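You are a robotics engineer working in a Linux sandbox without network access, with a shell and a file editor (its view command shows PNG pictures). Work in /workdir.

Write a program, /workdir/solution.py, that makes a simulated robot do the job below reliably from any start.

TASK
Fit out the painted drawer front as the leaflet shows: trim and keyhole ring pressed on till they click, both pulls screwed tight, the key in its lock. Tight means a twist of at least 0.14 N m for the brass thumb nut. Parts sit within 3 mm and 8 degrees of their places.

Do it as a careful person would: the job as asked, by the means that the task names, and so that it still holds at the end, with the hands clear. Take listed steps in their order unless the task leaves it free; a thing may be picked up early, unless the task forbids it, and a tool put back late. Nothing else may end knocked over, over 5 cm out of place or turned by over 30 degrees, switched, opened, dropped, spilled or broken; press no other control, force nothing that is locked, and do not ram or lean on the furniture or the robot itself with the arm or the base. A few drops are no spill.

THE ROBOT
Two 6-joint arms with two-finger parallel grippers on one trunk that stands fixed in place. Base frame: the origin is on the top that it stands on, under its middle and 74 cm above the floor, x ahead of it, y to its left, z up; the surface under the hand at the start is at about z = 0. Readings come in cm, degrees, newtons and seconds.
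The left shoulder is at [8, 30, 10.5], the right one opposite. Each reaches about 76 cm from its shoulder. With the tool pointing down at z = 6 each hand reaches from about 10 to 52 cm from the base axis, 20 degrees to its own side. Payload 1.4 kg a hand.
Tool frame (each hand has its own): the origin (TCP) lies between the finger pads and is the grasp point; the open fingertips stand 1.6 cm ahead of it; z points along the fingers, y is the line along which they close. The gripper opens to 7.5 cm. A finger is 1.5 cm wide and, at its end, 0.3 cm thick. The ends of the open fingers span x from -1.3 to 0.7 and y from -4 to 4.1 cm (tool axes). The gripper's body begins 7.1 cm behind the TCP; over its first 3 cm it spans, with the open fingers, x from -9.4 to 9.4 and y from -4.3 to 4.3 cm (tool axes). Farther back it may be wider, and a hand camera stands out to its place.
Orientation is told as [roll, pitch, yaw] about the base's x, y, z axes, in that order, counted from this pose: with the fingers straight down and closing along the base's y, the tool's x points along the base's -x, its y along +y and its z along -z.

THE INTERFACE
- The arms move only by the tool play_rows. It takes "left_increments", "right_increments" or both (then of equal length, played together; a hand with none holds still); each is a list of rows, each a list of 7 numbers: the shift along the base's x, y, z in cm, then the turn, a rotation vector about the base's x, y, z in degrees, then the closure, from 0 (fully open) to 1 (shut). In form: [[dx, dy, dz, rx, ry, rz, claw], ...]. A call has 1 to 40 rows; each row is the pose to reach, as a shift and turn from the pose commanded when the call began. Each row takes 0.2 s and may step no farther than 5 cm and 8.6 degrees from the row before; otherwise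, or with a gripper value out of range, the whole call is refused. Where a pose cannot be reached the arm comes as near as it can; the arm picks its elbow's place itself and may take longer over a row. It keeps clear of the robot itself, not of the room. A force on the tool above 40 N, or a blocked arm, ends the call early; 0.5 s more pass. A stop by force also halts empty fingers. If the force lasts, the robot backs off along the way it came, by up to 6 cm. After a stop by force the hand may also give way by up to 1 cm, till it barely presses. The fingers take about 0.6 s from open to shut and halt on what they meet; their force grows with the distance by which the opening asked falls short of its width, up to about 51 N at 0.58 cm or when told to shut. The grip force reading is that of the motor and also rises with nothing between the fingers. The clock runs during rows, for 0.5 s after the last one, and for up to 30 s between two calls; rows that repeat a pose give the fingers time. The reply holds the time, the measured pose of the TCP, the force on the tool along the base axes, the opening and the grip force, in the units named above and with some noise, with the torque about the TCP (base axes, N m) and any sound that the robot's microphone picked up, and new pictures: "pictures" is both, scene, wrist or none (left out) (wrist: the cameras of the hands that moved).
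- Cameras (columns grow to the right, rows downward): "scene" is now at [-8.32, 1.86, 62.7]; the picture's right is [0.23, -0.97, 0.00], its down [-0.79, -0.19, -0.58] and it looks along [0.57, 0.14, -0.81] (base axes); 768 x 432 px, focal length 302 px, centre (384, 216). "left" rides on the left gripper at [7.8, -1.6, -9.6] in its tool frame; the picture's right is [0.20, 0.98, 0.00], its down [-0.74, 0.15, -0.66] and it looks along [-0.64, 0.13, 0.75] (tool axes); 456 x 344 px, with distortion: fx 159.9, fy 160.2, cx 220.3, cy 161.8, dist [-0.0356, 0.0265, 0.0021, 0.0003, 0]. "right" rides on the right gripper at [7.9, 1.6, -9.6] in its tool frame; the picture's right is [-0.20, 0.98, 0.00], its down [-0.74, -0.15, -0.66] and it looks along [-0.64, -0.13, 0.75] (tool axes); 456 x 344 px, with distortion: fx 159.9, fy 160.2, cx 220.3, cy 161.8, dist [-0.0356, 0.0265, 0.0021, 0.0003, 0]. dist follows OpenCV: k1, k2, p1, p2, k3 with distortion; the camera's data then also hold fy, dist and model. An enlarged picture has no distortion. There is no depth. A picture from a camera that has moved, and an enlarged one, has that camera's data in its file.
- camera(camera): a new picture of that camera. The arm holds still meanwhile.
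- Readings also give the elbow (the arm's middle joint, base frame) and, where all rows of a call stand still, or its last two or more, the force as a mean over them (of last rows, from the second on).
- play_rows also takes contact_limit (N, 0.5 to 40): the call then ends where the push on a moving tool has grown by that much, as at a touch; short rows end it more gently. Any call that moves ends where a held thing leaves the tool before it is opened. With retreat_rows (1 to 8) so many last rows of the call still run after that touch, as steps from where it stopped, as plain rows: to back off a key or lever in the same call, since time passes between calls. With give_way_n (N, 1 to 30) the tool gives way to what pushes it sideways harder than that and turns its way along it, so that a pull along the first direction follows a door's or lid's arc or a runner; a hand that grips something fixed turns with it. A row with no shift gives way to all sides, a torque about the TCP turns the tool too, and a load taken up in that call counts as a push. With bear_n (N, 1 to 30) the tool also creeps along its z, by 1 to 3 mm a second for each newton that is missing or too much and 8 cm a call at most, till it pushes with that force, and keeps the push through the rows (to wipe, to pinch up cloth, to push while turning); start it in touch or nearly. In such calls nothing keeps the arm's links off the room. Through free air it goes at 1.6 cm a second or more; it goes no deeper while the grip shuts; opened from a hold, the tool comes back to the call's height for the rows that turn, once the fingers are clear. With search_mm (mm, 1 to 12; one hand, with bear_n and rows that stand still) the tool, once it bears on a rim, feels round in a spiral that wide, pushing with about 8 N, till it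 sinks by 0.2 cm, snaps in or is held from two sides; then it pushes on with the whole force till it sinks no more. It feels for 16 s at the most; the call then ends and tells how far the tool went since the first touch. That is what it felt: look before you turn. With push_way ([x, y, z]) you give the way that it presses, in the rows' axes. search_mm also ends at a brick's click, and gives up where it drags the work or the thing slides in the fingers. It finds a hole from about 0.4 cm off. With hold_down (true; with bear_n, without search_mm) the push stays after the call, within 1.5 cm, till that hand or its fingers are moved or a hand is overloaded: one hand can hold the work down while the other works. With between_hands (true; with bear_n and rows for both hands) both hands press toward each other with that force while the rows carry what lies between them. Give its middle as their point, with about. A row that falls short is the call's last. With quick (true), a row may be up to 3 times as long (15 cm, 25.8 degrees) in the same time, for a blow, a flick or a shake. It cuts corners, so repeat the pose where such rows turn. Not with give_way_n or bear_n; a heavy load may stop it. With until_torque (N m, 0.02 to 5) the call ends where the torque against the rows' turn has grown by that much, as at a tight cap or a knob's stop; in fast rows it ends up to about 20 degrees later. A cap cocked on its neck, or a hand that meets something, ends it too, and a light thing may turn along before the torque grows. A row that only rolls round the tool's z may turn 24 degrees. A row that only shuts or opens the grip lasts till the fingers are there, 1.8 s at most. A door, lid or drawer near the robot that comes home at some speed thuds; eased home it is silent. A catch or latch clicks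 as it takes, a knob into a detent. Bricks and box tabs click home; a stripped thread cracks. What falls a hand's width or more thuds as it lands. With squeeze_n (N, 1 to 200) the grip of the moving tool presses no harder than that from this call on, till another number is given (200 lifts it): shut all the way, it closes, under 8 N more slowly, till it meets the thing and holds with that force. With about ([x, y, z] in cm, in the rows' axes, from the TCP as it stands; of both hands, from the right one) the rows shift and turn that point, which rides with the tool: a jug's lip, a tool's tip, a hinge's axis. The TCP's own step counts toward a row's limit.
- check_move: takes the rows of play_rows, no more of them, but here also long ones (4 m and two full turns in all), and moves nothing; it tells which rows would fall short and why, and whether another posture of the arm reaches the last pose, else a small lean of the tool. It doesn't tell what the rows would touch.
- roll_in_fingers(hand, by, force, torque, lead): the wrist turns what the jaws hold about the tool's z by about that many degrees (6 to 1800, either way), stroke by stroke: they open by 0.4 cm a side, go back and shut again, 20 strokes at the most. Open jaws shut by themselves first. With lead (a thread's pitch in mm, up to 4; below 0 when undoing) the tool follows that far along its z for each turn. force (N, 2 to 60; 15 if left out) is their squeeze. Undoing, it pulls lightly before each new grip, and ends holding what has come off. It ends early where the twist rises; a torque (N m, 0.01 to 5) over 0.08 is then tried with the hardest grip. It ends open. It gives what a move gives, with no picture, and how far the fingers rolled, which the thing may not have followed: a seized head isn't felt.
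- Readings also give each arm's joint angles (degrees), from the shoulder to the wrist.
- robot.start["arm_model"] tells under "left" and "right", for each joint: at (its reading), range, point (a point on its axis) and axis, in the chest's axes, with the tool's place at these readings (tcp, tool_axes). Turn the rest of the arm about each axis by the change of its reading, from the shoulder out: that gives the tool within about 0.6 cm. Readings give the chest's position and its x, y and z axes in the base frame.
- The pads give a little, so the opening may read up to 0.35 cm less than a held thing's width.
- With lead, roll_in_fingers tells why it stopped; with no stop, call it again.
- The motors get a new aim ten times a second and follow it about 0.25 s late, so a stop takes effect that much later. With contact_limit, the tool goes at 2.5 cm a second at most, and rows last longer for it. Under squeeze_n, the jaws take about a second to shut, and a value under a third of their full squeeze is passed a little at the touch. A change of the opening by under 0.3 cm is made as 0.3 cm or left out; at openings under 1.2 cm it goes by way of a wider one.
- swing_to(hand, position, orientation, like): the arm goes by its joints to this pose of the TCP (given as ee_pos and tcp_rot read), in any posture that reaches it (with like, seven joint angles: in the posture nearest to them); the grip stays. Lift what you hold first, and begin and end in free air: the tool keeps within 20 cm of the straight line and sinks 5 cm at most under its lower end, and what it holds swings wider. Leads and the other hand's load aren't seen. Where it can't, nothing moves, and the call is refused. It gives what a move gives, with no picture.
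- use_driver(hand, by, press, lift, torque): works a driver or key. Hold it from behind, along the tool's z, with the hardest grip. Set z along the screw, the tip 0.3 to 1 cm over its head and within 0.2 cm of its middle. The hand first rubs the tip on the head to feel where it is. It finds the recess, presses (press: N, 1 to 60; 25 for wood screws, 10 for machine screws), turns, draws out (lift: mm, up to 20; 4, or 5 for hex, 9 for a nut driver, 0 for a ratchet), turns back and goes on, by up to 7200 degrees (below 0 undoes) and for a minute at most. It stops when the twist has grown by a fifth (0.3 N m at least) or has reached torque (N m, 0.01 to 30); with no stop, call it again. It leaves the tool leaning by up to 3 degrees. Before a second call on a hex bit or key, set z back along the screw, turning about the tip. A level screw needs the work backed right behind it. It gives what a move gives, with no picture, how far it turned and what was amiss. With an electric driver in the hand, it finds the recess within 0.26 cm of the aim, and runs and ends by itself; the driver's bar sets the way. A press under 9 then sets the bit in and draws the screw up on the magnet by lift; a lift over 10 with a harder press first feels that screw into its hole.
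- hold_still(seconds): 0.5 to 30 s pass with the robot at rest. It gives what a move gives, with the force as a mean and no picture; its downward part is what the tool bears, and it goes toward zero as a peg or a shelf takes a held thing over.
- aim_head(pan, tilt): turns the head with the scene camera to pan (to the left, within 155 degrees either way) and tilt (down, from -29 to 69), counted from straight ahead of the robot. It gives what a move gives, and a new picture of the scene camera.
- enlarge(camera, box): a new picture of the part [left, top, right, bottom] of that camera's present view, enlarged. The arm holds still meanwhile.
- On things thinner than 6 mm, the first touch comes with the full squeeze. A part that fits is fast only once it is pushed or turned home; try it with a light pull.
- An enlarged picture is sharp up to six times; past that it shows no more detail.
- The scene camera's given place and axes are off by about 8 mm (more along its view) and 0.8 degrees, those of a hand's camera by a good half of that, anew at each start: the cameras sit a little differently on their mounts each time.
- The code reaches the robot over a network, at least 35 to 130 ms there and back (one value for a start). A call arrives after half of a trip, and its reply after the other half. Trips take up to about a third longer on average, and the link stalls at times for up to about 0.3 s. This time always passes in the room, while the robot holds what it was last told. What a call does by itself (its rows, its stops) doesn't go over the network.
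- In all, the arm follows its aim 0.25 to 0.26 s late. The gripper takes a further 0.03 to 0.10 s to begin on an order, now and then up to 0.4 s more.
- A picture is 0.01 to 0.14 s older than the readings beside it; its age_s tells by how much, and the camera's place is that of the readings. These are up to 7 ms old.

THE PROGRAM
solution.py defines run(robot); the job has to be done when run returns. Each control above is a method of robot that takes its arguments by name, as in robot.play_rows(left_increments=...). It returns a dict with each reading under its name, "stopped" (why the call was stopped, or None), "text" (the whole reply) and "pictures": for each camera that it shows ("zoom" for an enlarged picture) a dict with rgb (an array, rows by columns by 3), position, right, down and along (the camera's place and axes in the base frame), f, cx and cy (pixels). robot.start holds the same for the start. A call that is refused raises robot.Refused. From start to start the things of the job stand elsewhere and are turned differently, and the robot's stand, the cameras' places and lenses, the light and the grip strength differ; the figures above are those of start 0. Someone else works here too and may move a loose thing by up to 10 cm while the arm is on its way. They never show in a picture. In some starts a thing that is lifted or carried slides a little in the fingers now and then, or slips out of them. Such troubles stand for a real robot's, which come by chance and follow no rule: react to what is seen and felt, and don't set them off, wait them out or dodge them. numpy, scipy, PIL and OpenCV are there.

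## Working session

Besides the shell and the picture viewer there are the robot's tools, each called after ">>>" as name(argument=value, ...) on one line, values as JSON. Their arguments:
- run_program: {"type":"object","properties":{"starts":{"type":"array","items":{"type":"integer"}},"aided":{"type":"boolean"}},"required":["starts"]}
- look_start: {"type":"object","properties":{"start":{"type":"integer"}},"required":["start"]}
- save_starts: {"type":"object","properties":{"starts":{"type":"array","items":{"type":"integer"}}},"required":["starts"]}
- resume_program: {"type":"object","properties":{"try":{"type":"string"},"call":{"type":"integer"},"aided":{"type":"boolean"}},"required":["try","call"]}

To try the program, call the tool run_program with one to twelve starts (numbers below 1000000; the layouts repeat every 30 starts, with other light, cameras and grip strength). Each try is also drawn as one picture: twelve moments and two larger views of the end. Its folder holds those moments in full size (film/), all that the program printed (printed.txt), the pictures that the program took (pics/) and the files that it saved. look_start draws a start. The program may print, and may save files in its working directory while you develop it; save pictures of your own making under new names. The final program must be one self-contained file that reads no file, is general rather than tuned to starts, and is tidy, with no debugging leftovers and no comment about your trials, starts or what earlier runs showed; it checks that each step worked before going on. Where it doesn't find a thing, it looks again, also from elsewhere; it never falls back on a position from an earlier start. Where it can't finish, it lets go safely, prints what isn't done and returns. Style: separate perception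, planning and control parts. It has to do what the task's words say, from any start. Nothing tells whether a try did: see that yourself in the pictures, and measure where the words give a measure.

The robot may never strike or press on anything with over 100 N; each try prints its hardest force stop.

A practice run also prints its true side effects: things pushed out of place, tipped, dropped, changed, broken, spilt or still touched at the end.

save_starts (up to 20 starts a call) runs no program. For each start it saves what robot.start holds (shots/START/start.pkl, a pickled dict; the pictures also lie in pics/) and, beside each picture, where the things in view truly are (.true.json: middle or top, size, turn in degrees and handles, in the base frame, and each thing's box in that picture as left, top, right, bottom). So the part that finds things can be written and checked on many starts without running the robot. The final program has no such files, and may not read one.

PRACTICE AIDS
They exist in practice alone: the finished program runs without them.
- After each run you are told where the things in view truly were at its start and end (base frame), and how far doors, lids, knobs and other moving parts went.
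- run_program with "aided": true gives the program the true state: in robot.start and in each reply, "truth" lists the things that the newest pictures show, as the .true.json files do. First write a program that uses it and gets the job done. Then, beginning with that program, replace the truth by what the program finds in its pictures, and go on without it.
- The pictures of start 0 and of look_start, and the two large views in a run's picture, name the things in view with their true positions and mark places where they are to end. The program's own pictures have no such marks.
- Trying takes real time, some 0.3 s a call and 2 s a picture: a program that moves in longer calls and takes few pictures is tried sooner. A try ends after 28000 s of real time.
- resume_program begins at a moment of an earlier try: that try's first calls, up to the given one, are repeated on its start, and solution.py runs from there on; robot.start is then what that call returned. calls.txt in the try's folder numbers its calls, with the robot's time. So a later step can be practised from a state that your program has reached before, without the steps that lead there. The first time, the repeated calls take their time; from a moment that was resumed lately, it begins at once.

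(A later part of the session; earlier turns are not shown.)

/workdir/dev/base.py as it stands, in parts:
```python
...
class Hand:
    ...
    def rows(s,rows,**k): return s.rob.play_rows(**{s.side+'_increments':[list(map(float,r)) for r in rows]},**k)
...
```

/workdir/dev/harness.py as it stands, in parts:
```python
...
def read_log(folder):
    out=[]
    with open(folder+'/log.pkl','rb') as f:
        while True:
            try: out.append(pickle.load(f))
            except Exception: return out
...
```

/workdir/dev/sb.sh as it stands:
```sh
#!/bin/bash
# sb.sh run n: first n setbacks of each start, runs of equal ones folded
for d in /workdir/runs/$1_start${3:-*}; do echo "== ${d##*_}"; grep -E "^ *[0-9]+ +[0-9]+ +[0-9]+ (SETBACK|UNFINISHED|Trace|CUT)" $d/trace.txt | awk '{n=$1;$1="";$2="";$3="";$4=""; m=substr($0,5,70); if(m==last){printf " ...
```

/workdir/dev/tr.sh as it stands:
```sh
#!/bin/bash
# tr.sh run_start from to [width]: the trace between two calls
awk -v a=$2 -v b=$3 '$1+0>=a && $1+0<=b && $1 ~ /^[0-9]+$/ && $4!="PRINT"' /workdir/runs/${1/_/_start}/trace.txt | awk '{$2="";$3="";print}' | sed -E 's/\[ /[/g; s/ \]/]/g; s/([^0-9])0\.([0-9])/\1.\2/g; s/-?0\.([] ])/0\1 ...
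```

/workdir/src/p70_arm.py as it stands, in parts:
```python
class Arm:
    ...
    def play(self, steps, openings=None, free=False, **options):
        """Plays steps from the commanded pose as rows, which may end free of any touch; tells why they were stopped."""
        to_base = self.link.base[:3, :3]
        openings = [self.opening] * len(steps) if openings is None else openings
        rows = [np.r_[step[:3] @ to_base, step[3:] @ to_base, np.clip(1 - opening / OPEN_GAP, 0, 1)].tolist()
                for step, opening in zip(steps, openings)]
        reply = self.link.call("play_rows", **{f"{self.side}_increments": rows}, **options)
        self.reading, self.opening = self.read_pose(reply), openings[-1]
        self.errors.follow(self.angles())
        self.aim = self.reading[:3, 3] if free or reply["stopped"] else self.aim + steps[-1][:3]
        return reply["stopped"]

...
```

>>> run_program(starts=[0,12,4,5,1,16,11,17], aided=true)

```text
start 0: the program ran to its end; ended at 424 s after 523 calls; force stops 0; side effects: none; picture: runs/021_start0/film.png
truly, at the start (base frame, cm): brass back plate middle [22.0, 36.5, 2.9], turned -90.0 degrees; brass bail pull middle [28.1, 35.5, 2.2], turned -90.0 degrees; brass back plate middle [22.0, -32.5, 2.9], turned -90.0 degrees; brass bail pull middle [28.1, -31.5, 2.2], turned -90.0 degrees; drawer key middle [49.5, -36.5, 4.3], turned -90.0 degrees; long moulding middle [43.8, 2.0, 2.1], turned -90.0 degrees; short moulding middle [40.0, 31.0, 2.1], turned -90.0 degrees; left carved leaf middle [35.6, 39.8, 2.0], turned 154.0 degrees; corner rosette middle [42.9, 25.6, 2.1], turned 111.0 degrees; corner rosette middle [49.3, 33.5, 2.1], turned -90.0 degrees; brass thumb nut middle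 [44.5, 35.5, 2.6], turned 90.0 degrees; brass thumb nut middle [27.9, 46.6, 1.1], turned 173.0 degrees; long moulding middle [48.6, 2.0, 2.1], turned -90.0 degrees; short moulding middle [14.6, -20.5, 0.7], turned -170.0 degrees; right carved leaf middle [38.1, -38.1, 2.0], turned -33.0 degrees; corner rosette middle [44.0, -24.0, 2.1], turned 53.0 degrees
truly, at the end (base frame, cm): brass back plate middle [22.0, 36.5, 2.9], turned -90.0 degrees; brass bail pull middle [28.1, 35.5, 2.2], turned -90.0 degrees; brass back plate middle [22.0, -32.5, 2.9], turned -90.0 degrees; brass bail pull middle [28.1, -31.5, 2.2], turned -90.0 degrees; drawer key middle [46.4, -26.4, 1.7], turned -166.0 degrees; long moulding middle [43.8, 2.0, 2.1], turned -90.0 degrees; short moulding middle [29.2, 24.1, 4.1], turned -90.0 degrees; left carved leaf middle [35.6, 39.8, 2.0], turned 154.0 degrees; corner rosette middle [42.9, 25.6, 2.1], turned 111.0 degrees; corner rosette middle [49.3, 33.5, 2.1], turned -90.0 degrees; brass thumb nut middle [44.5, 35.5, 2.6], turned 90.0 degrees; brass thumb nut middle [27.9, 46.6, 1.1], turned 173.0 degrees; long moulding middle [48.6, 2.0, 2.1], turned -90.0 degrees; short moulding middle [29.2, -20.1, 4.1], turned 90.0 degrees; right carved leaf middle [38.1, -38.1, 2.0], turned -33.0 degrees; corner rosette middle [43.3, -24.0, 2.1], turned 50.0 degrees
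left: K
setbacks 5 t 424 calls 523 cpu 63 rss 221

start 12: the program ran to its end; ended at 637 s after 584 calls; force stops 0; side effects: none; picture: runs/021_start12/film.png
truly, at the start (base frame, cm): brass back plate middle [22.0, 36.5, 2.9], turned -90.0 degrees; brass bail pull middle [28.1, 35.5, 2.2], turned -90.0 degrees; brass back plate middle [22.0, -32.5, 2.9], turned -90.0 degrees; brass bail pull middle [28.1, -31.5, 2.2], turned -90.0 degrees; drawer key middle [49.5, -36.5, 4.3], turned -90.0 degrees; long moulding middle [43.8, 2.0, 2.1], turned -90.0 degrees; short moulding middle [40.0, 31.0, 2.1], turned -90.0 degrees; left carved leaf middle [37.3, 40.5, 2.0], turned -90.0 degrees; corner rosette middle [48.5, 27.0, 2.1], turned -90.0 degrees; corner rosette middle [49.3, 33.5, 2.1], turned -90.0 degrees; brass thumb nut middle [31.0, 49.4, 1.0], turned -166.0 degrees; brass thumb nut middle [44.5, 41.0, 2.6], turned 90.0 degrees; long moulding middle [48.6, 2.0, 2.1], turned -90.0 degrees; short moulding middle [17.0, -27.4, 0.7], turned 177.0 degrees; right carved leaf middle [37.3, -36.5, 2.0], turned -90.0 degrees; corner rosette middle [44.1, -25.7, 2.1], turned 102.0 degrees
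truly, at the end (base frame, cm): brass back plate middle [22.0, 36.5, 2.9], turned -90.0 degrees; brass bail pull middle [28.1, 35.5, 2.2], turned -90.0 degrees; brass back plate middle [22.0, -32.5, 2.9], turned -90.0 degrees; brass bail pull middle [28.1, -31.5, 2.2], turned -90.0 degrees; drawer key middle [29.5, 1.9, 5.1], turned 90.0 degrees; long moulding middle [43.8, 2.0, 2.1], turned -90.0 degrees; short moulding middle [29.2, 24.1, 4.1], turned -90.0 degrees; left carved leaf middle [37.3, 40.5, 2.0], turned -90.0 degrees; corner rosette middle [48.5, 27.0, 2.1], turned -90.0 degrees; corner rosette middle [49.3, 33.5, 2.1], turned -90.0 degrees; brass thumb nut middle [31.0, 49.4, 1.0], turned -166.0 degrees; brass thumb nut middle [44.5, 41.0, 2.6], turned 90.0 degrees; long moulding middle [48.6, 2.0, 2.1], turned -90.0 degrees; short moulding middle [17.0, -27.4, 0.7], turned 177.0 degrees; right carved leaf middle [37.3, -36.5, 2.0], turned -90.0 degrees; corner rosette middle [44.1, -25.7, 2.1], turned 102.0 degrees
left: S
setbacks 7 t 637 calls 584 cpu 91 rss 238

start 4: the program ran to its end; ended at 800 s after 794 calls; force stops 0; side effects: none; picture: runs/021_start4/film.png
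truly, at the start (base frame, cm): brass back plate middle [22.0, 56.5, 2.9], turned -90.0 degrees; brass bail pull middle [28.1, 55.5, 2.2], turned -90.0 degrees; brass back plate middle [22.0, -12.5, 2.9], turned -90.0 degrees; brass bail pull middle [28.1, -11.5, 2.2], turned -90.0 degrees; drawer key middle [49.5, -16.5, 4.3], turned -90.0 degrees; long moulding middle [43.8, 22.0, 2.1], turned -90.0 degrees; short moulding middle [40.0, 51.0, 2.1], turned -90.0 degrees; left carved leaf middle [37.3, 60.5, 2.0], turned -90.0 degrees; corner rosette middle [48.5, 47.0, 2.1], turned -90.0 degrees; corner rosette middle [49.3, 53.5, 2.1], turned -90.0 degrees; brass thumb nut middle [44.5, 55.5, 2.6], turned 90.0 degrees; brass thumb nut middle [46.8, 67.0, 0.9], turned -121.0 degrees; long moulding middle [48.6, 22.0, 2.1], turned -90.0 degrees; short moulding middle [40.0, -7.0, 2.1], turned -90.0 degrees; right carved leaf middle [36.0, -15.3, 2.0], turned 103.0 degrees; corner rosette middle [49.5, -2.6, 2.1], turned -157.0 degrees
truly, at the end (base frame, cm): brass back plate middle [22.0, 56.5, 2.9], turned -90.0 degrees; brass bail pull middle [28.1, 55.5, 2.2], turned -90.0 degrees; brass back plate middle [22.0, -12.5, 2.9], turned -90.0 degrees; brass bail pull middle [28.1, -11.5, 2.2], turned -90.0 degrees; drawer key middle [29.2, 25.0, 4.6], turned -90.0 degrees; long moulding middle [43.8, 22.0, 2.1], turned -90.0 degrees; short moulding middle [40.0, 51.0, 2.1], turned -90.0 degrees; left carved leaf middle [37.3, 60.5, 2.0], turned -90.0 degrees; corner rosette middle [48.5, 47.0, 2.1], turned -90.0 degrees; corner rosette middle [49.3, 53.5, 2.1], turned -90.0 degrees; brass thumb nut middle [44.5, 55.5, 2.6], turned 90.0 degrees; brass thumb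 nut middle [46.8, 67.0, 0.9], turned -121.0 degrees; long moulding middle [48.6, 22.0, 2.1], turned -90.0 degrees; short moulding middle [40.0, -7.0, 2.1], turned -90.0 degrees; right carved leaf middle [35.9, -15.3, 2.0], turned 103.0 degrees; corner rosette middle [49.5, -2.6, 2.1], turned -157.0 degrees
left: K
setbacks 6 t 800 calls 794 cpu 110 rss 238

start 5: the program ran to its end; ended at 639 s after 706 calls; force stops 0; side effects: none; picture: runs/021_start5/film.png
truly, at the start (base frame, cm): brass back plate middle [22.0, 16.5, 2.9], turned -90.0 degrees; brass bail pull middle [28.1, 15.5, 2.2], turned -90.0 degrees; brass back plate middle [22.0, -52.5, 2.9], turned -90.0 degrees; brass bail pull middle [28.1, -51.5, 2.2], turned -90.0 degrees; drawer key middle [49.5, -56.5, 4.3], turned -90.0 degrees; long moulding middle [43.8, -18.0, 2.1], turned -90.0 degrees; short moulding middle [40.0, 11.0, 2.1], turned -90.0 degrees; left carved leaf middle [37.3, 20.5, 2.0], turned -90.0 degrees; corner rosette middle [48.5, 7.0, 2.1], turned -90.0 degrees; corner rosette middle [49.3, 13.5, 2.1], turned -90.0 degrees; brass thumb nut middle [54.1, 26.6, 1.1], turned -164.0 degrees; brass thumb nut middle [29.8, 25.4, 1.2], turned 51.0 degrees; long moulding middle [48.6, -18.0, 2.1], turned -90.0 degrees; short moulding middle [15.4, -54.7, 1.4], turned 146.0 degrees; right carved leaf middle [37.8, -58.4, 2.0], turned 29.0 degrees; corner rosette middle [48.5, -43.0, 2.1], turned -90.0 degrees
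truly, at the end (base frame, cm): brass back plate middle [22.0, 16.5, 2.9], turned -90.0 degrees; brass bail pull middle [28.1, 15.5, 2.2], turned -90.0 degrees; brass back plate middle [22.0, -52.5, 2.9], turned -90.0 degrees; brass bail pull middle [28.1, -51.5, 2.2], turned -90.0 degrees; drawer key middle [46.3, -44.3, 2.2], turned -95.0 degrees; long moulding middle [43.8, -18.0, 2.1], turned -90.0 degrees; short moulding middle [29.2, 4.1, 4.1], turned -90.0 degrees; left carved leaf middle [37.3, 20.5, 2.0], turned -90.0 degrees; corner rosette middle [48.5, 7.0, 2.1], turned -90.0 degrees; corner rosette middle [49.3, 13.5, 2.1], turned -90.0 degrees; brass thumb nut middle [54.1, 26.6, 1.1], turned -164.0 degrees; brass thumb nut middle [29.8, 25.4, 1.2], turned 51.0 degrees; long moulding middle [48.6, -18.0, 2.1], turned -90.0 degrees; short moulding middle [29.2, -40.1, 4.1], turned -90.0 degrees; right carved leaf middle [37.8, -58.4, 2.0], turned 29.0 degrees; corner rosette middle [48.5, -43.0, 2.1], turned -90.0 degrees
left: K
setbacks 5 t 639 calls 706 cpu 95 rss 245

start 1: the program ran to its end; ended at 531 s after 446 calls; force stops 0; side effects: none; picture: runs/021_start1/film.png
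truly, at the start (base frame, cm): brass back plate middle [22.0, 51.5, 2.9], turned -90.0 degrees; brass bail pull middle [28.1, 50.5, 2.2], turned -90.0 degrees; brass back plate middle [22.0, -17.5, 2.9], turned -90.0 degrees; brass bail pull middle [28.1, -16.5, 2.2], turned -90.0 degrees; drawer key middle [49.5, -21.5, 4.3], turned -90.0 degrees; long moulding middle [43.8, 17.0, 2.1], turned -90.0 degrees; short moulding middle [40.0, 46.0, 2.1], turned -90.0 degrees; left carved leaf middle [37.3, 55.5, 2.0], turned -90.0 degrees; corner rosette middle [48.5, 42.0, 2.1], turned -90.0 degrees; corner rosette middle [49.3, 48.5, 2.1], turned -90.0 degrees; brass thumb nut middle [52.8, 43.6, 1.2], turned -164.0 degrees; brass thumb nut middle [49.7, 62.6, 1.0], turned 36.0 degrees; long moulding middle [48.6, 17.0, 2.1], turned -90.0 degrees; short moulding middle [40.0, -12.0, 2.1], turned -90.0 degrees; right carved leaf middle [37.3, -21.5, 2.0], turned -90.0 degrees; corner rosette middle [50.3, -11.1, 2.1], turned -79.0 degrees
truly, at the end (base frame, cm): brass back plate middle [30.7, 30.3, 4.1], turned -90.0 degrees; brass bail pull middle [28.7, 30.4, 4.2], turned -90.0 degrees; brass back plate middle [30.8, 3.5, 4.1], turned -90.0 degrees; brass bail pull middle [28.7, 3.4, 4.2], turned -90.0 degrees; drawer key middle [49.5, -21.5, 4.3], turned -90.0 degrees; long moulding middle [43.8, 17.0, 2.1], turned -90.0 degrees; short moulding middle [40.0, 46.0, 2.1], turned -90.0 degrees; left carved leaf middle [37.3, 55.5, 2.0], turned -90.0 degrees; corner rosette middle [48.5, 42.0, 2.1], turned -90.0 degrees; corner rosette middle [49.3, 48.5, 2.1], turned -90.0 degrees; brass thumb nut middle [30.7, 27.2, 5.7], turned -15.0 degrees; brass thumb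 nut middle [30.7, 33.6, 5.7], turned 78.0 degrees; long moulding middle [48.6, 17.0, 2.1], turned -90.0 degrees; short moulding middle [40.0, -12.0, 2.1], turned -90.0 degrees; right carved leaf middle [37.3, -21.5, 2.0], turned -90.0 degrees; corner rosette middle [50.3, -11.1, 2.1], turned -78.0 degrees
left: 
setbacks 1 t 531 calls 446 cpu 59 rss 247

start 16: the program ran to its end; ended at 455 s after 431 calls; force stops 0; side effects: none; picture: runs/021_start16/film.png
truly, at the start (base frame, cm): brass back plate middle [22.0, 46.5, 2.9], turned -90.0 degrees; brass bail pull middle [28.1, 45.5, 2.2], turned -90.0 degrees; brass back plate middle [22.0, -22.5, 2.9], turned -90.0 degrees; brass bail pull middle [28.1, -21.5, 2.2], turned -90.0 degrees; drawer key middle [49.5, -26.5, 4.3], turned -90.0 degrees; long moulding middle [43.8, 12.0, 2.1], turned -90.0 degrees; short moulding middle [40.0, 41.0, 2.1], turned -90.0 degrees; left carved leaf middle [36.7, 48.5, 2.0], turned -131.0 degrees; corner rosette middle [44.6, 36.1, 2.1], turned -70.0 degrees; corner rosette middle [52.4, 54.2, 1.6], turned 95.0 degrees; brass thumb nut middle [44.5, 45.5, 2.6], turned 90.0 degrees; brass thumb nut middle [28.3, 57.5, 0.9], turned -134.0 degrees; long moulding middle [48.6, 12.0, 2.1], turned -90.0 degrees; short moulding middle [40.0, -17.0, 2.1], turned -90.0 degrees; right carved leaf middle [37.3, -26.5, 2.0], turned -90.0 degrees; corner rosette middle [50.1, -31.0, 1.6], turned 56.0 degrees
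truly, at the end (base frame, cm): brass back plate middle [30.7, 25.4, 4.1], turned -90.0 degrees; brass bail pull middle [28.6, 25.4, 4.2], turned -90.0 degrees; brass back plate middle [30.8, -1.4, 4.1], turned -90.0 degrees; brass bail pull middle [28.7, -1.6, 4.2], turned -90.0 degrees; drawer key middle [49.5, -26.5, 4.3], turned -90.0 degrees; long moulding middle [43.8, 12.0, 2.1], turned -90.0 degrees; short moulding middle [40.0, 41.0, 2.1], turned -90.0 degrees; left carved leaf middle [36.7, 48.5, 2.0], turned -131.0 degrees; corner rosette middle [36.3, 34.1, 4.1], turned -90.0 degrees; corner rosette middle [52.4, 54.3, 1.6], turned 95.0 degrees; brass thumb nut middle [44.5, 45.5, 2.6], turned 90.0 degrees; brass thumb nut middle [28.3, 57.5, 0.9], turned -134.0 degrees; long moulding middle [48.6, 12.0, 2.1], turned -90.0 degrees; short moulding middle [40.0, -17.0, 2.1], turned -90.0 degrees; right carved leaf middle [37.3, -26.5, 2.0], turned -90.0 degrees; corner rosette middle [50.1, -31.1, 1.6], turned 57.0 degrees
left: 
setbacks 0 t 455 calls 431 cpu 41 rss 214

start 11: the program ran to its end; ended at 296 s after 236 calls; force stops 0; side effects: none; picture: runs/021_start11/film.png
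truly, at the start (base frame, cm): brass back plate middle [22.0, 51.5, 2.9], turned -90.0 degrees; brass bail pull middle [28.1, 50.5, 2.2], turned -90.0 degrees; brass back plate middle [22.0, -17.5, 2.9], turned -90.0 degrees; brass bail pull middle [28.1, -16.5, 2.2], turned -90.0 degrees; drawer key middle [49.5, -21.5, 4.3], turned -90.0 degrees; long moulding middle [43.8, 17.0, 2.1], turned -90.0 degrees; short moulding middle [40.0, 46.0, 2.1], turned -90.0 degrees; left carved leaf middle [37.3, 55.5, 2.0], turned -90.0 degrees; corner rosette middle [56.1, 42.8, 0.7], turned 139.0 degrees; corner rosette middle [49.3, 48.5, 2.1], turned -90.0 degrees; brass thumb nut middle [56.8, 60.1, 0.9], turned -91.0 degrees; brass thumb nut middle [44.3, 60.3, 1.2], turned -10.0 degrees; long moulding middle [48.6, 17.0, 2.1], turned -90.0 degrees; short moulding middle [38.9, -11.8, 2.1], turned 67.0 degrees; right carved leaf middle [36.8, -22.9, 2.0], turned 153.0 degrees; corner rosette middle [48.0, -6.6, 2.1], turned 125.0 degrees
truly, at the end (base frame, cm): brass back plate middle [22.0, 51.5, 2.9], turned -90.0 degrees; brass bail pull middle [28.1, 50.5, 2.2], turned -90.0 degrees; brass back plate middle [22.0, -17.5, 2.9], turned -90.0 degrees; brass bail pull middle [28.1, -16.5, 2.2], turned -90.0 degrees; drawer key middle [49.5, -21.5, 4.3], turned -90.0 degrees; long moulding middle [43.8, 17.0, 2.1], turned -90.0 degrees; short moulding middle [40.0, 46.0, 2.1], turned -90.0 degrees; left carved leaf middle [37.3, 55.5, 2.0], turned -90.0 degrees; corner rosette middle [22.1, -5.1, 4.1], turned 135.0 degrees; corner rosette middle [22.1, 39.1, 4.1], turned -180.0 degrees; brass thumb nut middle [56.8, 60.1, 0.9], turned -91.0 degrees; brass thumb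 nut middle [44.3, 60.3, 1.2], turned -10.0 degrees; long moulding middle [48.6, 17.0, 2.1], turned -90.0 degrees; short moulding middle [38.9, -11.8, 2.1], turned 67.0 degrees; right carved leaf middle [36.8, -22.9, 2.0], turned 153.0 degrees; corner rosette middle [36.3, -5.1, 4.1], turned -135.0 degrees
left: 
setbacks 0 t 296 calls 236 cpu 64 rss 304

start 17: the program ran to its end; ended at 188 s after 199 calls; force stops 0; side effects: none; picture: runs/021_start17/film.png
truly, at the start (base frame, cm): brass back plate middle [22.0, 56.5, 2.9], turned -90.0 degrees; brass bail pull middle [28.1, 55.5, 2.2], turned -90.0 degrees; brass back plate middle [22.0, -12.5, 2.9], turned -90.0 degrees; brass bail pull middle [28.1, -11.5, 2.2], turned -90.0 degrees; drawer key middle [49.5, -16.5, 4.3], turned -90.0 degrees; long moulding middle [43.8, 22.0, 2.1], turned -90.0 degrees; short moulding middle [40.0, 51.0, 2.1], turned -90.0 degrees; left carved leaf middle [37.3, 60.5, 2.0], turned -90.0 degrees; corner rosette middle [50.6, 48.3, 2.1], turned 171.0 degrees; corner rosette middle [50.9, 54.0, 2.1], turned -75.0 degrees; brass thumb nut middle [51.7, 66.5, 1.1], turned -180.0 degrees; brass thumb nut middle [40.4, 55.3, 2.6], turned 68.0 degrees; long moulding middle [49.5, 23.9, 2.1], turned 96.0 degrees; short moulding middle [12.5, -8.1, 0.7], turned 94.0 degrees; right carved leaf middle [37.3, -16.5, 2.0], turned -90.0 degrees; corner rosette middle [48.5, -3.0, 2.1], turned -90.0 degrees
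truly, at the end (base frame, cm): brass back plate middle [22.0, 56.5, 2.9], turned -90.0 degrees; brass bail pull middle [28.1, 55.5, 2.2], turned -90.0 degrees; brass back plate middle [22.0, -12.5, 2.9], turned -90.0 degrees; brass bail pull middle [28.1, -11.5, 2.2], turned -90.0 degrees; drawer key middle [49.5, -16.5, 4.3], turned -90.0 degrees; long moulding middle [36.3, 22.0, 4.1], turned -90.0 degrees; short moulding middle [29.2, 44.1, 4.1], turned -90.0 degrees; left carved leaf middle [37.3, 60.5, 2.0], turned -90.0 degrees; corner rosette middle [50.6, 48.3, 2.1], turned 171.0 degrees; corner rosette middle [50.9, 54.0, 2.1], turned -75.0 degrees; brass thumb nut middle [51.7, 66.5, 1.1], turned -180.0 degrees; brass thumb nut middle [40.4, 55.3, 2.6], turned 68.0 degrees; long moulding middle [22.1, 22.0, 4.1], turned 90.0 degrees; short moulding middle [29.2, -0.1, 4.1], turned -90.0 degrees; right carved leaf middle [37.3, -16.5, 2.0], turned -90.0 degrees; corner rosette middle [48.5, -3.0, 2.1], turned -90.0 degrees
left: 
setbacks 2 t 188 calls 199 cpu 23 rss 225
```

```bash
cd /workdir && dev/sb.sh 021 8; grep -h calibrate runs/021_start*/trace.txt | awk '{$1="";$2="";$3="";print}' | tr '\n' ';'
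```

```text
== start0
the key can't be lined up with its place @173
the key isn't where it was seen @190,298,406,514
no key is to be found @522
== start1
stopped in row 5 (right hand): the held thing left the tool; the comma @83
== start11
== start12
the fingers have missed the short moulding @55,82,109,135,165,192,306
no short moulding is to be found @499
== start16
== start17
the short moulding has moved @145
the short moulding isn't where it was seen @154
== start4
the key doesn't sit in its place @242
the key doesn't go on @422
the fingers have missed the key @446
the key isn't where it was seen @559,672,785
no key is to be found @793
== start5
the key doesn't go on @341
the fingers have missed the key @364
the key isn't where it was seen @475,586,697
no key is to be found @705
   calibrate left [ 8.1 -1.88 -9.95] m0.82;   calibrate right [ 7.84 1.43 -10.45] m0.70;   calibrate left [ 8.43 -1.67 -10.06] m0.74;   calibrate right [ 7.74 1.63 -9.01] m0.87;   calibrate left [ 7.79 -1.6 -10. ] m0.70;   calibrate right [ 7.27 1.37 -8.85] m0.87;   calibrate left [ 8.5 -1.62 -10.32] m0.68;   calibrate right [ 8.01 1.76 -8.49] m0.77;   calibrate left [ 8.37 -2. -9.49] m0.69;   calibrate right [ 7.78 1.02 -9.35] m0.86;   calibrate left [ 7.62 -1.61 -9.62] m0.82;   calibrate left [ 8.3 -1.81 -10.07] m0.80;   calibrate right [ 7.36 1.79 -9.14] m0.85;   calibrate right [ 8.17 1.91 -9.86] m0.73;   calibrate left [ 7.71 -1.71 -10.03] m0.77;
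```

```bash
cd /workdir && n=$(grep "===== key " runs/021_start0/trace.txt | head -1 | awk '{print $1}'); dev/tr.sh 021_0 $n $((n+75)) 190
```

```text
119 measure loc[.01 -.04 -.05 -.03 -.05 .04] m.88 -> keyhole ring [.41 -.02 -.01] y-46 t0 q.92 d [.01 -.02 -.01 -.25 -.18 -.94]
119 ===== key cpu 15 rss 207
119 plan key [20.3 -38.5 -2.] y0 t0 q1.00 right cost 2.9 take [20.3 -38.4 2.94] y-90 l8 -> seat [.4 0 -1.2] y180 t0 [.4 -.1 3.74] y90 l8 .1s
120 travel left [-3.29 47.31 17.35] y47 l24 miss [.25 0 .09] 5s
121 travel right [20.6 -38.6 8.21] y-91 l9 miss [-.02 -.15 .15] 4s
123 measure loc[-.01 -.33 -.1 .16 .43 -.16] m.92 -> key [20.18 -38.5 -2.] y-1 t1 q.56 d [-.12 0 0 .01 1.16 -.76]
123 survey:
123 plan key [20.18 -38.5 -2.] y-1 t1 q.56 right cost 2.1 take [20.28 -38.4 2.94] y-91 l8 -> seat [.4 0 -1.2] y180 t0 [.4 -.1 3.74] y90 l8 .1s
126 measure loc[-.1 -.06 -.03 -.05 .24 -.14] m.87 -> key [20.21 -38.39 -1.83] y-2 t1 q.50 d [.03 .1 .17 -.74 .01 -.78]
127 descend True miss [-.02 -.05 -.09] F[.6 .2 .3] M[.02 .02 .01] gap1.82 g.0 s[0 0 0]
128 set_gap .00 [20.33 -38.27 3.01] y-91 l8 F[-.2 -.1 -.6] M[0 .01 .02] gap.45 g51.2 s[-.04 -.01 0]
131 watch loc[-.06 -.17 -.02 -.02 .12 -.11] m.93 dH [.03 -.05 -.08 .17 -.2 -.07] m.83/.00/.00
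132 travel right [.18 .01 7.47] y90 l7 miss [-.03 -.04 -.28] 6s
134 watch loc[.08 -.02 .11 -.1 -.11 .02] m.92 dH [.02 -.02 .02 .05 -.19 -.1] m.66/.67/.00 err [-.01 .07 3.89 -.12 -.1 -.3]
137 watch loc[-.08 .07 0 -.05 .06 .19] m.92 dH [-.02 -.02 .02 .25 .1 .04] m.50/.52/.00 err [-.09 -.02 2.43 .01 .19 .12]
140 watch loc[.05 -.05 .01 -.02 .11 -.22] m.91 dH [.02 0 -.01 -.08 -.01 .02] m.52/.55/.00 err [-.03 .06 2.39 .05 .16 .09]
143 watch loc[-.04 .04 .01 -.01 0 .18] m.93 dH [-.01 .01 0 -.1 -.07 -.04] m.46/.47/.00 err [-.01 .08 2.32 .08 -.06 .13]
144 sink [-.11 .08 2.22 .69 -.46 .1] F[-.1 .7 4.1] M[0 .04 .01] gap.45 g51.3 s[.08 .1 -.78]
145 wriggle [-.11 .03 -.07 .47 -.51 .02] F[-1.2 -1.7 4.8] M[.02 .04 .05] gap.45 g51.6 s[.19 .06 -1.31]
147 watch loc[.01 .01 .06 0 -.2 .1] m.91 dH [-.01 0 0 .19 .06 .05] m.46/.48/.00 err [-.02 .07 2.23 1.49 -1.09 .19]
147 heed [.03 .15 -.23 0 0 0]
151 watch loc[-.13 .04 -.03 -.04 .17 .08] m.92 dH [0 0 0 0 0 0] m.39/.39/.38 err [-.08 -.07 1.89 -.6 .52 .1]
154 watch loc[.01 -.01 -.01 -.03 -.01 .01] m.92 dH [0 0 0 0 0 0] m.44/.45/.47 err [-.03 -.05 1.98 -.55 .48 .06]
157 watch loc[.01 -.02 -.01 -.03 .02 -.04] m.92 dH [.01 1.96 .55 14.1 -3.14 -4.85] m.39/.41/.64 err [-.01 1.93 2.79 14.13 -3.09 -4.79]
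161 watch loc[-.04 0 -.01 .06 .12 0] m.90 dH [-.02 .05 .02 .37 .15 .02] m.68/.76/.00 err [.06 .6 3.46 5.79 -1.18 -1.77]
164 watch loc[-.01 -.05 0 -.08 .08 -.07] m.91 dH [0 -.04 -.01 -.21 .13 .03] m.51/.60/.00 err [-.14 .25 3.02 4.75 -.79 -1.56]
167 watch loc[.01 .02 0 .06 -.02 .04] m.91 dH [0 .01 0 .07 -.06 .04] m.47/.58/.00 err [-.16 .23 3.05 4.5 -1.12 -1.23]
170 watch loc[-.03 .01 -.01 .02 .03 0] m.91 dH [0 0 0 0 0 0] m.27/.43/.40 err [-.18 .14 2.94 4.15 -1.33 -1.]
173 watch loc[-.01 0 0 .02 .02 -.01] m.90 dH [0 0 0 0 0 0] m.38/.47/.43 err [-.26 .02 2.89 3.91 -1.12 -.89]
173 SETBACK the key can't be lined up with its place
173 BACK OFF right F[.3 .6 .4] M[0 .04 .05] gap.45 g50.8 s[-.09 .09 -.01]
175 travel right [15.96 -26.92 6.28] y-86 l6 miss [-.07 0 .06] 6s
177 watch loc[-.1 -.12 .05 .07 -.05 .31] m.96 dH [-.03 0 0 .03 .34 -.14] m.92/.00/.00 err [-.36 -.19 3.09 -.51 1.14 .72]
182 set_gap 1.25 [15.85 -26.77 3.] y-87 l7 F[1.3 -.3 -.1] M[.02 .01 -.01] gap1.23 g.1 s[.06 -.03 .01]
183 plan key [16.41 -27.89 -1.73] y-2 t1 q1.00 right cost 1.7 take [16.52 -27.74 3.21] y-91 l8 -> seat [.4 0 -1.2] y180 t0 [.4 -.1 3.74] y90 l8 .0s
184 travel right [16.55 -27.79 8.67] y-92 l8 miss [.01 -.1 .48] 1s
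186 measure loc[0 -.16 .05 .34 -.07 .01] m.96 -> key [16.87 -28.04 -1.74] y-7 t0 q.18 d [.46 -.15 -.01 .85 -.76 -5.01]
186 survey:
190 survey:
190 SETBACK the key isn't where it was seen
190 BACK OFF right F[1.2 .2 0] M[.01 -.04 .04] gap1.85 g.1 s[-.05 -.07 .01]
191 set_gap 2.85 [16.64 -27.98 8.67] y-92 l8 F[0 .2 1.3] M[-.01 0 -.02] gap2.83 g.1 s[-.09 .03 .05]
192 search_near [16.6 -27.88 0]
193 travel right [12.45 -27.87 11.17] y-0 l19 miss [.13 -.11 -.09] 4s
194 LOOSEN
194 look loc[-.13 -.38 .47 1.47 -.44 .17] m.67/.80
```

```bash
cd /workdir && cat dev/pics.py | head -20; cat dev/replay.py; python3 dev/pics.py 021_0 456 3 123 131 143 147 157 173
```

```text
from harness import picture_files
import sys,cv2,numpy as np,glob
# pics.py run_start width cols call call ...
r=sys.argv[1].replace('_','_start'); w=int(sys.argv[2]); cols=int(sys.argv[3]); ims=[]
for c in sys.argv[4:]:
    rr=r
    if ':' in c: rr,c=c.split(':'); rr=rr.replace('_','_start')
    im=cv2.imread(picture_files(f'/workdir/runs/{rr}')[int(c)]); im=cv2.resize(im,(w,int(w*.755)),interpolation=cv2.INTER_AREA)
    cv2.putText(im,c,(4,16),0,.55,(255,255,255),2); ims.append(im)
while len(ims)%cols: ims.append(0*ims[0])
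cv2.imwrite('/workdir/pics/o.png',np.vstack([np.hstack(ims[i:i+cols]) for i in range(0,len(ims),cols)]))
"""replay(run_start, until): replays from the last checkpoint; returns job and the list of looks."""
import sys,os; sys.path.insert(0,'/workdir/dev')
from hd import *
import harness, sol
G=vars(sol); LOOKS_=[]; CUR={}
_look=sol.Hand.look
def look(s,points=None):
    v=_look(s,points); LOOKS_.append(dict(n=CUR['r'].n,views=v,hand=s,tool=s.arm.pose(),gap=s.arm.gap(),scenery=s.bench.scenery(),held=s.held,grip=s.grip,first=s.first_grip,parts=[(p.kind,p.pose.copy(),p.seat is not None) for p in s.bench.parts])); return v
sol.Hand.look=look
_watch=sol.Hand.watch
def watch(s,goal=None):
    _watch(s,goal); LOOKS_[-1].update(grip=s.grip,goal=goal)
sol.Hand.watch=watch
def replay(name,until,first=None,say=False):
    folder='/workdir/runs/'+name.replace('_','_start'); LOOKS_.clear()
    n=max(int(f.split('job_')[1][:-4]) for f in glob.glob(folder+'/job_*.pkl') if int(f.split('job_')[1][:-4])<=(first or until))
    r=CUR['r']=harness.Replay(folder,n,until); job=harness.thaw(G,f'{folder}/job_{n}.pkl',r)
    line=[l for l in open(folder+'/trace.txt') if l.split()[:1]==[str(n)] and '=====' in l][-1]
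    kind=next(k for k in LEAFLET_ORDER if '= '+k.name in line)
    sol.print=lambda *a: None
    try: job.fit_one(kind)
    except (harness.Done,Unfinished): pass
    return job,{l['n']:l for l in LOOKS_}
def draw(l,which=-1,scale=1,loose=False,extra=(),size=None):
    v=l['views'][which]; k=scale; im=cv2.resize(v.rgb,None,fx=k,fy=k,interpolation=cv2.INTER_CUBIC)
    B=[(l['scenery'],np.eye(4))]+([(l['held'].kind.shape,l['tool']@l['grip'])] if l['held'] else [])+list(extra)+[(gripper_shape(l['gap']),l['tool'])]
    d=Drawing(v,B)
    for i,c in zip(range(len(B)),[(0,255,255)]+[(0,255,0)]*(len(B)-2)+[(255,0,255)]):
        e=d.edges(i,4./k*1.5)
        if e is not None:
            for p in e.pixels*k: im[int(p[1]),int(p[0])]=c
    cv2.putText(im,str(l['n']),(4,16),0,.55,(255,255,255),2)
    return im if size is None else cv2.resize(im,size,interpolation=cv2.INTER_AREA)
def sheet(ims,cols):
    while len(ims)%cols: ims.append(0*ims[0])
    save(np.vstack([np.hstack(ims[i:i+cols]) for i in range(0,len(ims),cols)]))
```

View /workdir/pics/o.png

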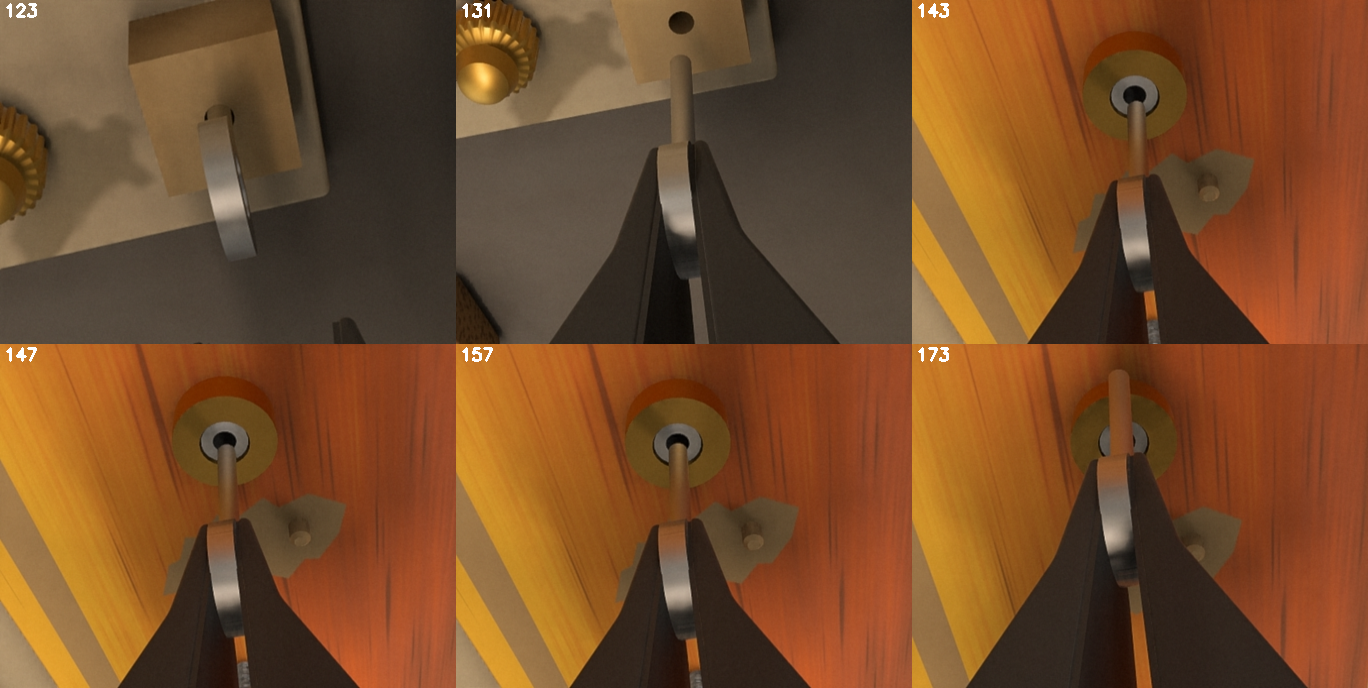

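```bash
cd /workdir && cat > dev/rows.py <<'EOF'
import sys; sys.path.insert(0,'/workdir/dev')
from harness import *
# rows.py run_start from to: commanded last row and readings of each move
L=read_log('/workdir/runs/'+sys.argv[1].replace('_','_start')); a,b=map(int,sys.argv[2:4]); prev={}
for n,name,k,o in L[1:]:
    if name!='play_rows': continue
    side='left' if 'left_increments' in k else 'right'; R=np.array(k[side+'_increments'])
    if 'refused' in o: continue
    p=np.array(o[side+'_ee_pos']); d=p-prev.get(side,p); prev[side]=p
    if a<=n<=b: print(n,side[0],len(R),'cmd',R[-1,:6].round(2),'moved',d.round(2),'at',p,'F',o[side+'_contact_force'],(o['stopped'] or '')[:30])
EOF
python3 dev/rows.py 021_0 132 171
```

```text
132 r 27 cmd [ -20.3    37.67    1.58   -4.48   -1.26 -178.27] moved [-20.3   37.68   1.26] at [29.42  1.48 11.31] F [-1.4, -1.8, -1.2] 
135 r 5 cmd [ 0.01 -0.04 -1.54  0.13  0.1   0.3 ] moved [ 0.08 -0.05 -1.44] at [29.5   1.43  9.87] F [0.4, 1.2, -0.2] 
138 r 5 cmd [ 0.08  0.03 -0.08 -0.   -0.19 -0.12] moved [ 0.1   0.03 -0.03] at [29.6   1.46  9.84] F [1.8, 2.7, 1.0] 
141 r 5 cmd [ 0.02 -0.06 -0.04 -0.06 -0.16 -0.09] moved [-0.03  0.05 -0.07] at [29.57  1.51  9.77] F [-0.5, 0.5, -0.6] 
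144 r 4 cmd [ 0.    0.   -0.92  0.    0.    0.  ] moved [-0.08 -0.1  -0.14] at [29.49  1.41  9.63] F [-0.1, 0.7, 4.1] 
145 r 12 cmd [ 0.  -0.  -0.6  0.   0.   0. ] moved [-0.11  0.04 -0.07] at [29.38  1.45  9.56] F [-1.2, -1.7, 4.8] 
148 r 2 cmd [-0.06 -0.17  1.32  0.    0.    0.  ] moved [ 0.09 -0.12  0.76] at [29.47  1.33 10.32] F [-3.1, -2.0, -1.9] 
149 r 5 cmd [ 0.12 -0.1  -0.37 -1.4   1.03 -0.13] moved [ 0.12 -0.1  -0.75] at [29.59  1.23  9.57] F [0.1, 0.7, 0.7] 
152 r 6 cmd [ 0.05  0.02  0.45  0.62 -0.54 -0.11] moved [0.02 0.03 0.08] at [29.61  1.26  9.65] F [0.2, 1.0, 1.1] 
155 r 6 cmd [ 0.    0.    0.37  0.56 -0.49 -0.08] moved [-0.03 -0.03  0.27] at [29.58  1.23  9.92] F [-0.4, 0.8, -0.2] 
158 r 12 cmd [  0.31  -0.88   0.07 -14.32   3.31   5.06] moved [ 0.23 -0.81  0.85] at [29.81  0.42 10.77] F [-1.9, -3.0, -1.0] 
159 r 1 cmd [-0.08  0.1   0.76  0.    0.    0.  ] moved [-0.01  0.07  0.14] at [29.8   0.49 10.91] F [-1.6, -1.9, -0.8] 
162 r 7 cmd [ 0.05 -0.13 -0.92 -5.86  1.26  1.89] moved [-0.15 -0.19 -0.38] at [29.65  0.3  10.53] F [0.6, 0.8, -0.3] 
165 r 7 cmd [ 0.21  0.14 -0.52 -4.8   0.84  1.65] moved [-0.08 -0.02  0.03] at [29.57  0.28 10.56] F [-0.4, -0.2, -1.4] 
168 r 7 cmd [ 0.26  0.14 -0.55 -4.57  1.18  1.33] moved [-0.02 -0.07 -0.1 ] at [29.55  0.21 10.46] F [0.6, 0.5, 0.3] 
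171 r 7 cmd [ 0.29  0.19 -0.46 -4.22  1.38  1.09] moved [-0.03 -0.06 -0.03] at [29.52  0.15 10.43] F [0.3, 0.6, 0.4] 
```

```bash
cd /workdir && cat > dev/t.py <<'EOF'
import sys; sys.path.insert(0,'/workdir/dev')
from harness import *
from scipy.spatial.transform import Rotation as R
rows=[]
for d in glob.glob('runs/021_start*'):
    L=read_log(d); S=L[0][3]
    def tool(o,side):
        T=np.eye(4); T[:3,:3]=R.from_euler('xyz',o[side+'_tcp_rot'],degrees=True).as_matrix()@np.diag([-1,1,-1.]); T[:3,3]=o[side+'_ee_pos']; return T
    def cam(p):
        T=np.eye(4); T[:3,:3]=np.transpose([p['right'],p['down'],p['along']]); T[:3,3]=p['position']; return T
    M={s:np.linalg.inv(tool(S,s))@cam(S['pictures'][s]) for s in ('left','right')}
    for a,b in zip(L[1:],L[2:]):
        if a[1]!='play_rows' or 'refused' in a[3]: continue
        side='left' if 'left_increments' in a[2] else 'right'; Rw=np.array(a[2][side+'_increments'])
        if b[1]=='enlarge' and b[2]['camera']==side:
            T=cam(b[3]['pictures']['zoom'])@np.linalg.inv(M[side]); dd=T[:3,3]-np.array(a[3][side+'_ee_pos'])
            v=Rw[-1,:3]-(Rw[-2,:3] if len(Rw)>1 else 0)
            rows.append(np.r_[v,dd])
rows=np.array(rows); print(len(rows))
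for lo,hi in ((-9,-1),(-1,-.45),(-.45,-.2),(-.2,.2),(.2,.8),(.8,9)):
    s=(rows[:,2]>lo)&(rows[:,2]<=hi); print(lo,hi,s.sum(),'settle z mean %.3f sd %.3f max %.2f'%(rows[s,5].mean(),rows[s,5].std(),np.abs(rows[s,3:]).max()))
EOF
python3 dev/t.py; python3 dev/rows.py 021_0 100 118;  python3 dev/rows.py 021_17 46 66
```

```text
787
-9 -1 72 settle z mean -0.001 sd 0.031 max 0.22
-1 -0.45 110 settle z mean -0.001 sd 0.027 max 0.16
-0.45 -0.2 285 settle z mean -0.004 sd 0.035 max 0.38
-0.2 0.2 228 settle z mean -0.006 sd 0.025 max 0.21
0.2 0.8 17 settle z mean 0.008 sd 0.033 max 0.12
0.8 9 75 settle z mean -0.008 sd 0.028 max 0.22
102 l 5 cmd [ 0.08  0.06 -0.29  0.26  0.35  0.47] moved [ 0.06  0.01 -0.07] at [29.64  1.61  6.64] F [0.7, -0.6, 0.0] 
105 l 5 cmd [ 0.08  0.08 -0.27  0.24  0.31  0.1 ] moved [ 0.02  0.04 -0.16] at [29.66  1.65  6.48] F [-1.9, 0.1, 0.1] 
108 l 5 cmd [ 0.    0.   -1.04  0.    0.    0.  ] moved [-0.02  0.02 -1.1 ] at [29.64  1.67  5.38] F [-0.7, -0.4, -0.9] 
109 l 12 cmd [ 0.  -0.  -0.6  0.   0.   0. ] moved [ 0.05 -0.03 -0.03] at [29.69  1.64  5.35] F [2.0, -1.9, 5.7] 
112 l 2 cmd [ 0.    0.   -0.68  0.    0.    0.  ] moved [ 0.01 -0.01 -0.07] at [29.7   1.63  5.28] F [1.2, -1.7, 10.7] 
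113 l 2 cmd [ 0.    0.   -0.73  0.    0.    0.  ] moved [-0.02  0.   -0.05] at [29.68  1.63  5.23] F [0.5, -2.3, 11.5] 
114 l 2 cmd [ 0.  0. -1.  0.  0.  0.] moved [-0.03 -0.03 -0.13] at [29.65  1.6   5.1 ] F [1.4, -2.4, 15.1] 
115 l 3 cmd [-0.01 -0.05  2.66  0.    0.    0.  ] moved [-0.08  0.12  0.15] at [29.57  1.72  5.25] F [-1.6, 2.5, -1.4] 
116 l 2 cmd [0. 0. 0. 0. 0. 0.] moved [ 0.12 -0.25 -0.02] at [29.69  1.47  5.23] F [-0.8, 0.4, 1.0] 
117 l 3 cmd [0.  0.  3.5 0.  0.  0. ] moved [-0.12  0.15  2.96] at [29.57  1.62  8.19] F [-1.0, 0.5, -0.2] 
46 l 3 cmd [0.  0.  3.5 0.  0.  0. ] moved [-0.12  0.01  3.05] at [43.47 21.78  6.12] F [0.2, -1.0, -1.5] 
49 l 3 cmd [-7.29 -0.02  1.71 -0.62  5.05  0.34] moved [-7.04  0.2   2.  ] at [36.43 21.98  8.12] F [-0.4, 0.7, -1.2] 
52 l 6 cmd [-0.36 -0.33 -1.93 -0.39  1.29  0.05] moved [-0.48 -0.31 -1.63] at [35.95 21.67  6.49] F [0.8, 1.0, 0.4] 
55 l 5 cmd [ 0.2  -0.07 -0.26 -0.08 -0.38  0.11] moved [ 0.16 -0.08 -0.26] at [36.11 21.59  6.23] F [1.2, -0.1, 0.1] 
58 l 5 cmd [ 0.05  0.02 -0.    0.02  0.32  0.18] moved [-0.01  0.07 -0.2 ] at [36.1  21.66  6.03] F [-1.8, 1.0, -1.2] 
61 l 4 cmd [ 0.    0.   -0.75  0.    0.    0.  ] moved [ 0.12 -0.02 -0.42] at [36.22 21.64  5.61] F [-1.6, 0.6, 0.8] 
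62 l 12 cmd [ 0.   0.  -0.6  0.   0.   0. ] moved [-0.01 -0.04 -0.38] at [36.21 21.6   5.23] F [-0.2, 1.0, 3.1] 
65 l 2 cmd [ 0.  0. -1.  0.  0.  0.] moved [-0.03  0.03 -0.19] at [36.18 21.63  5.04] F [-1.1, 2.1, 11.0] 
66 l 2 cmd [ 0.08 -0.03  1.36  0.    0.    0.  ] moved [-0.07  0.02  0.1 ] at [36.11 21.65  5.14] F [-0.3, -0.7, -1.9] 
```

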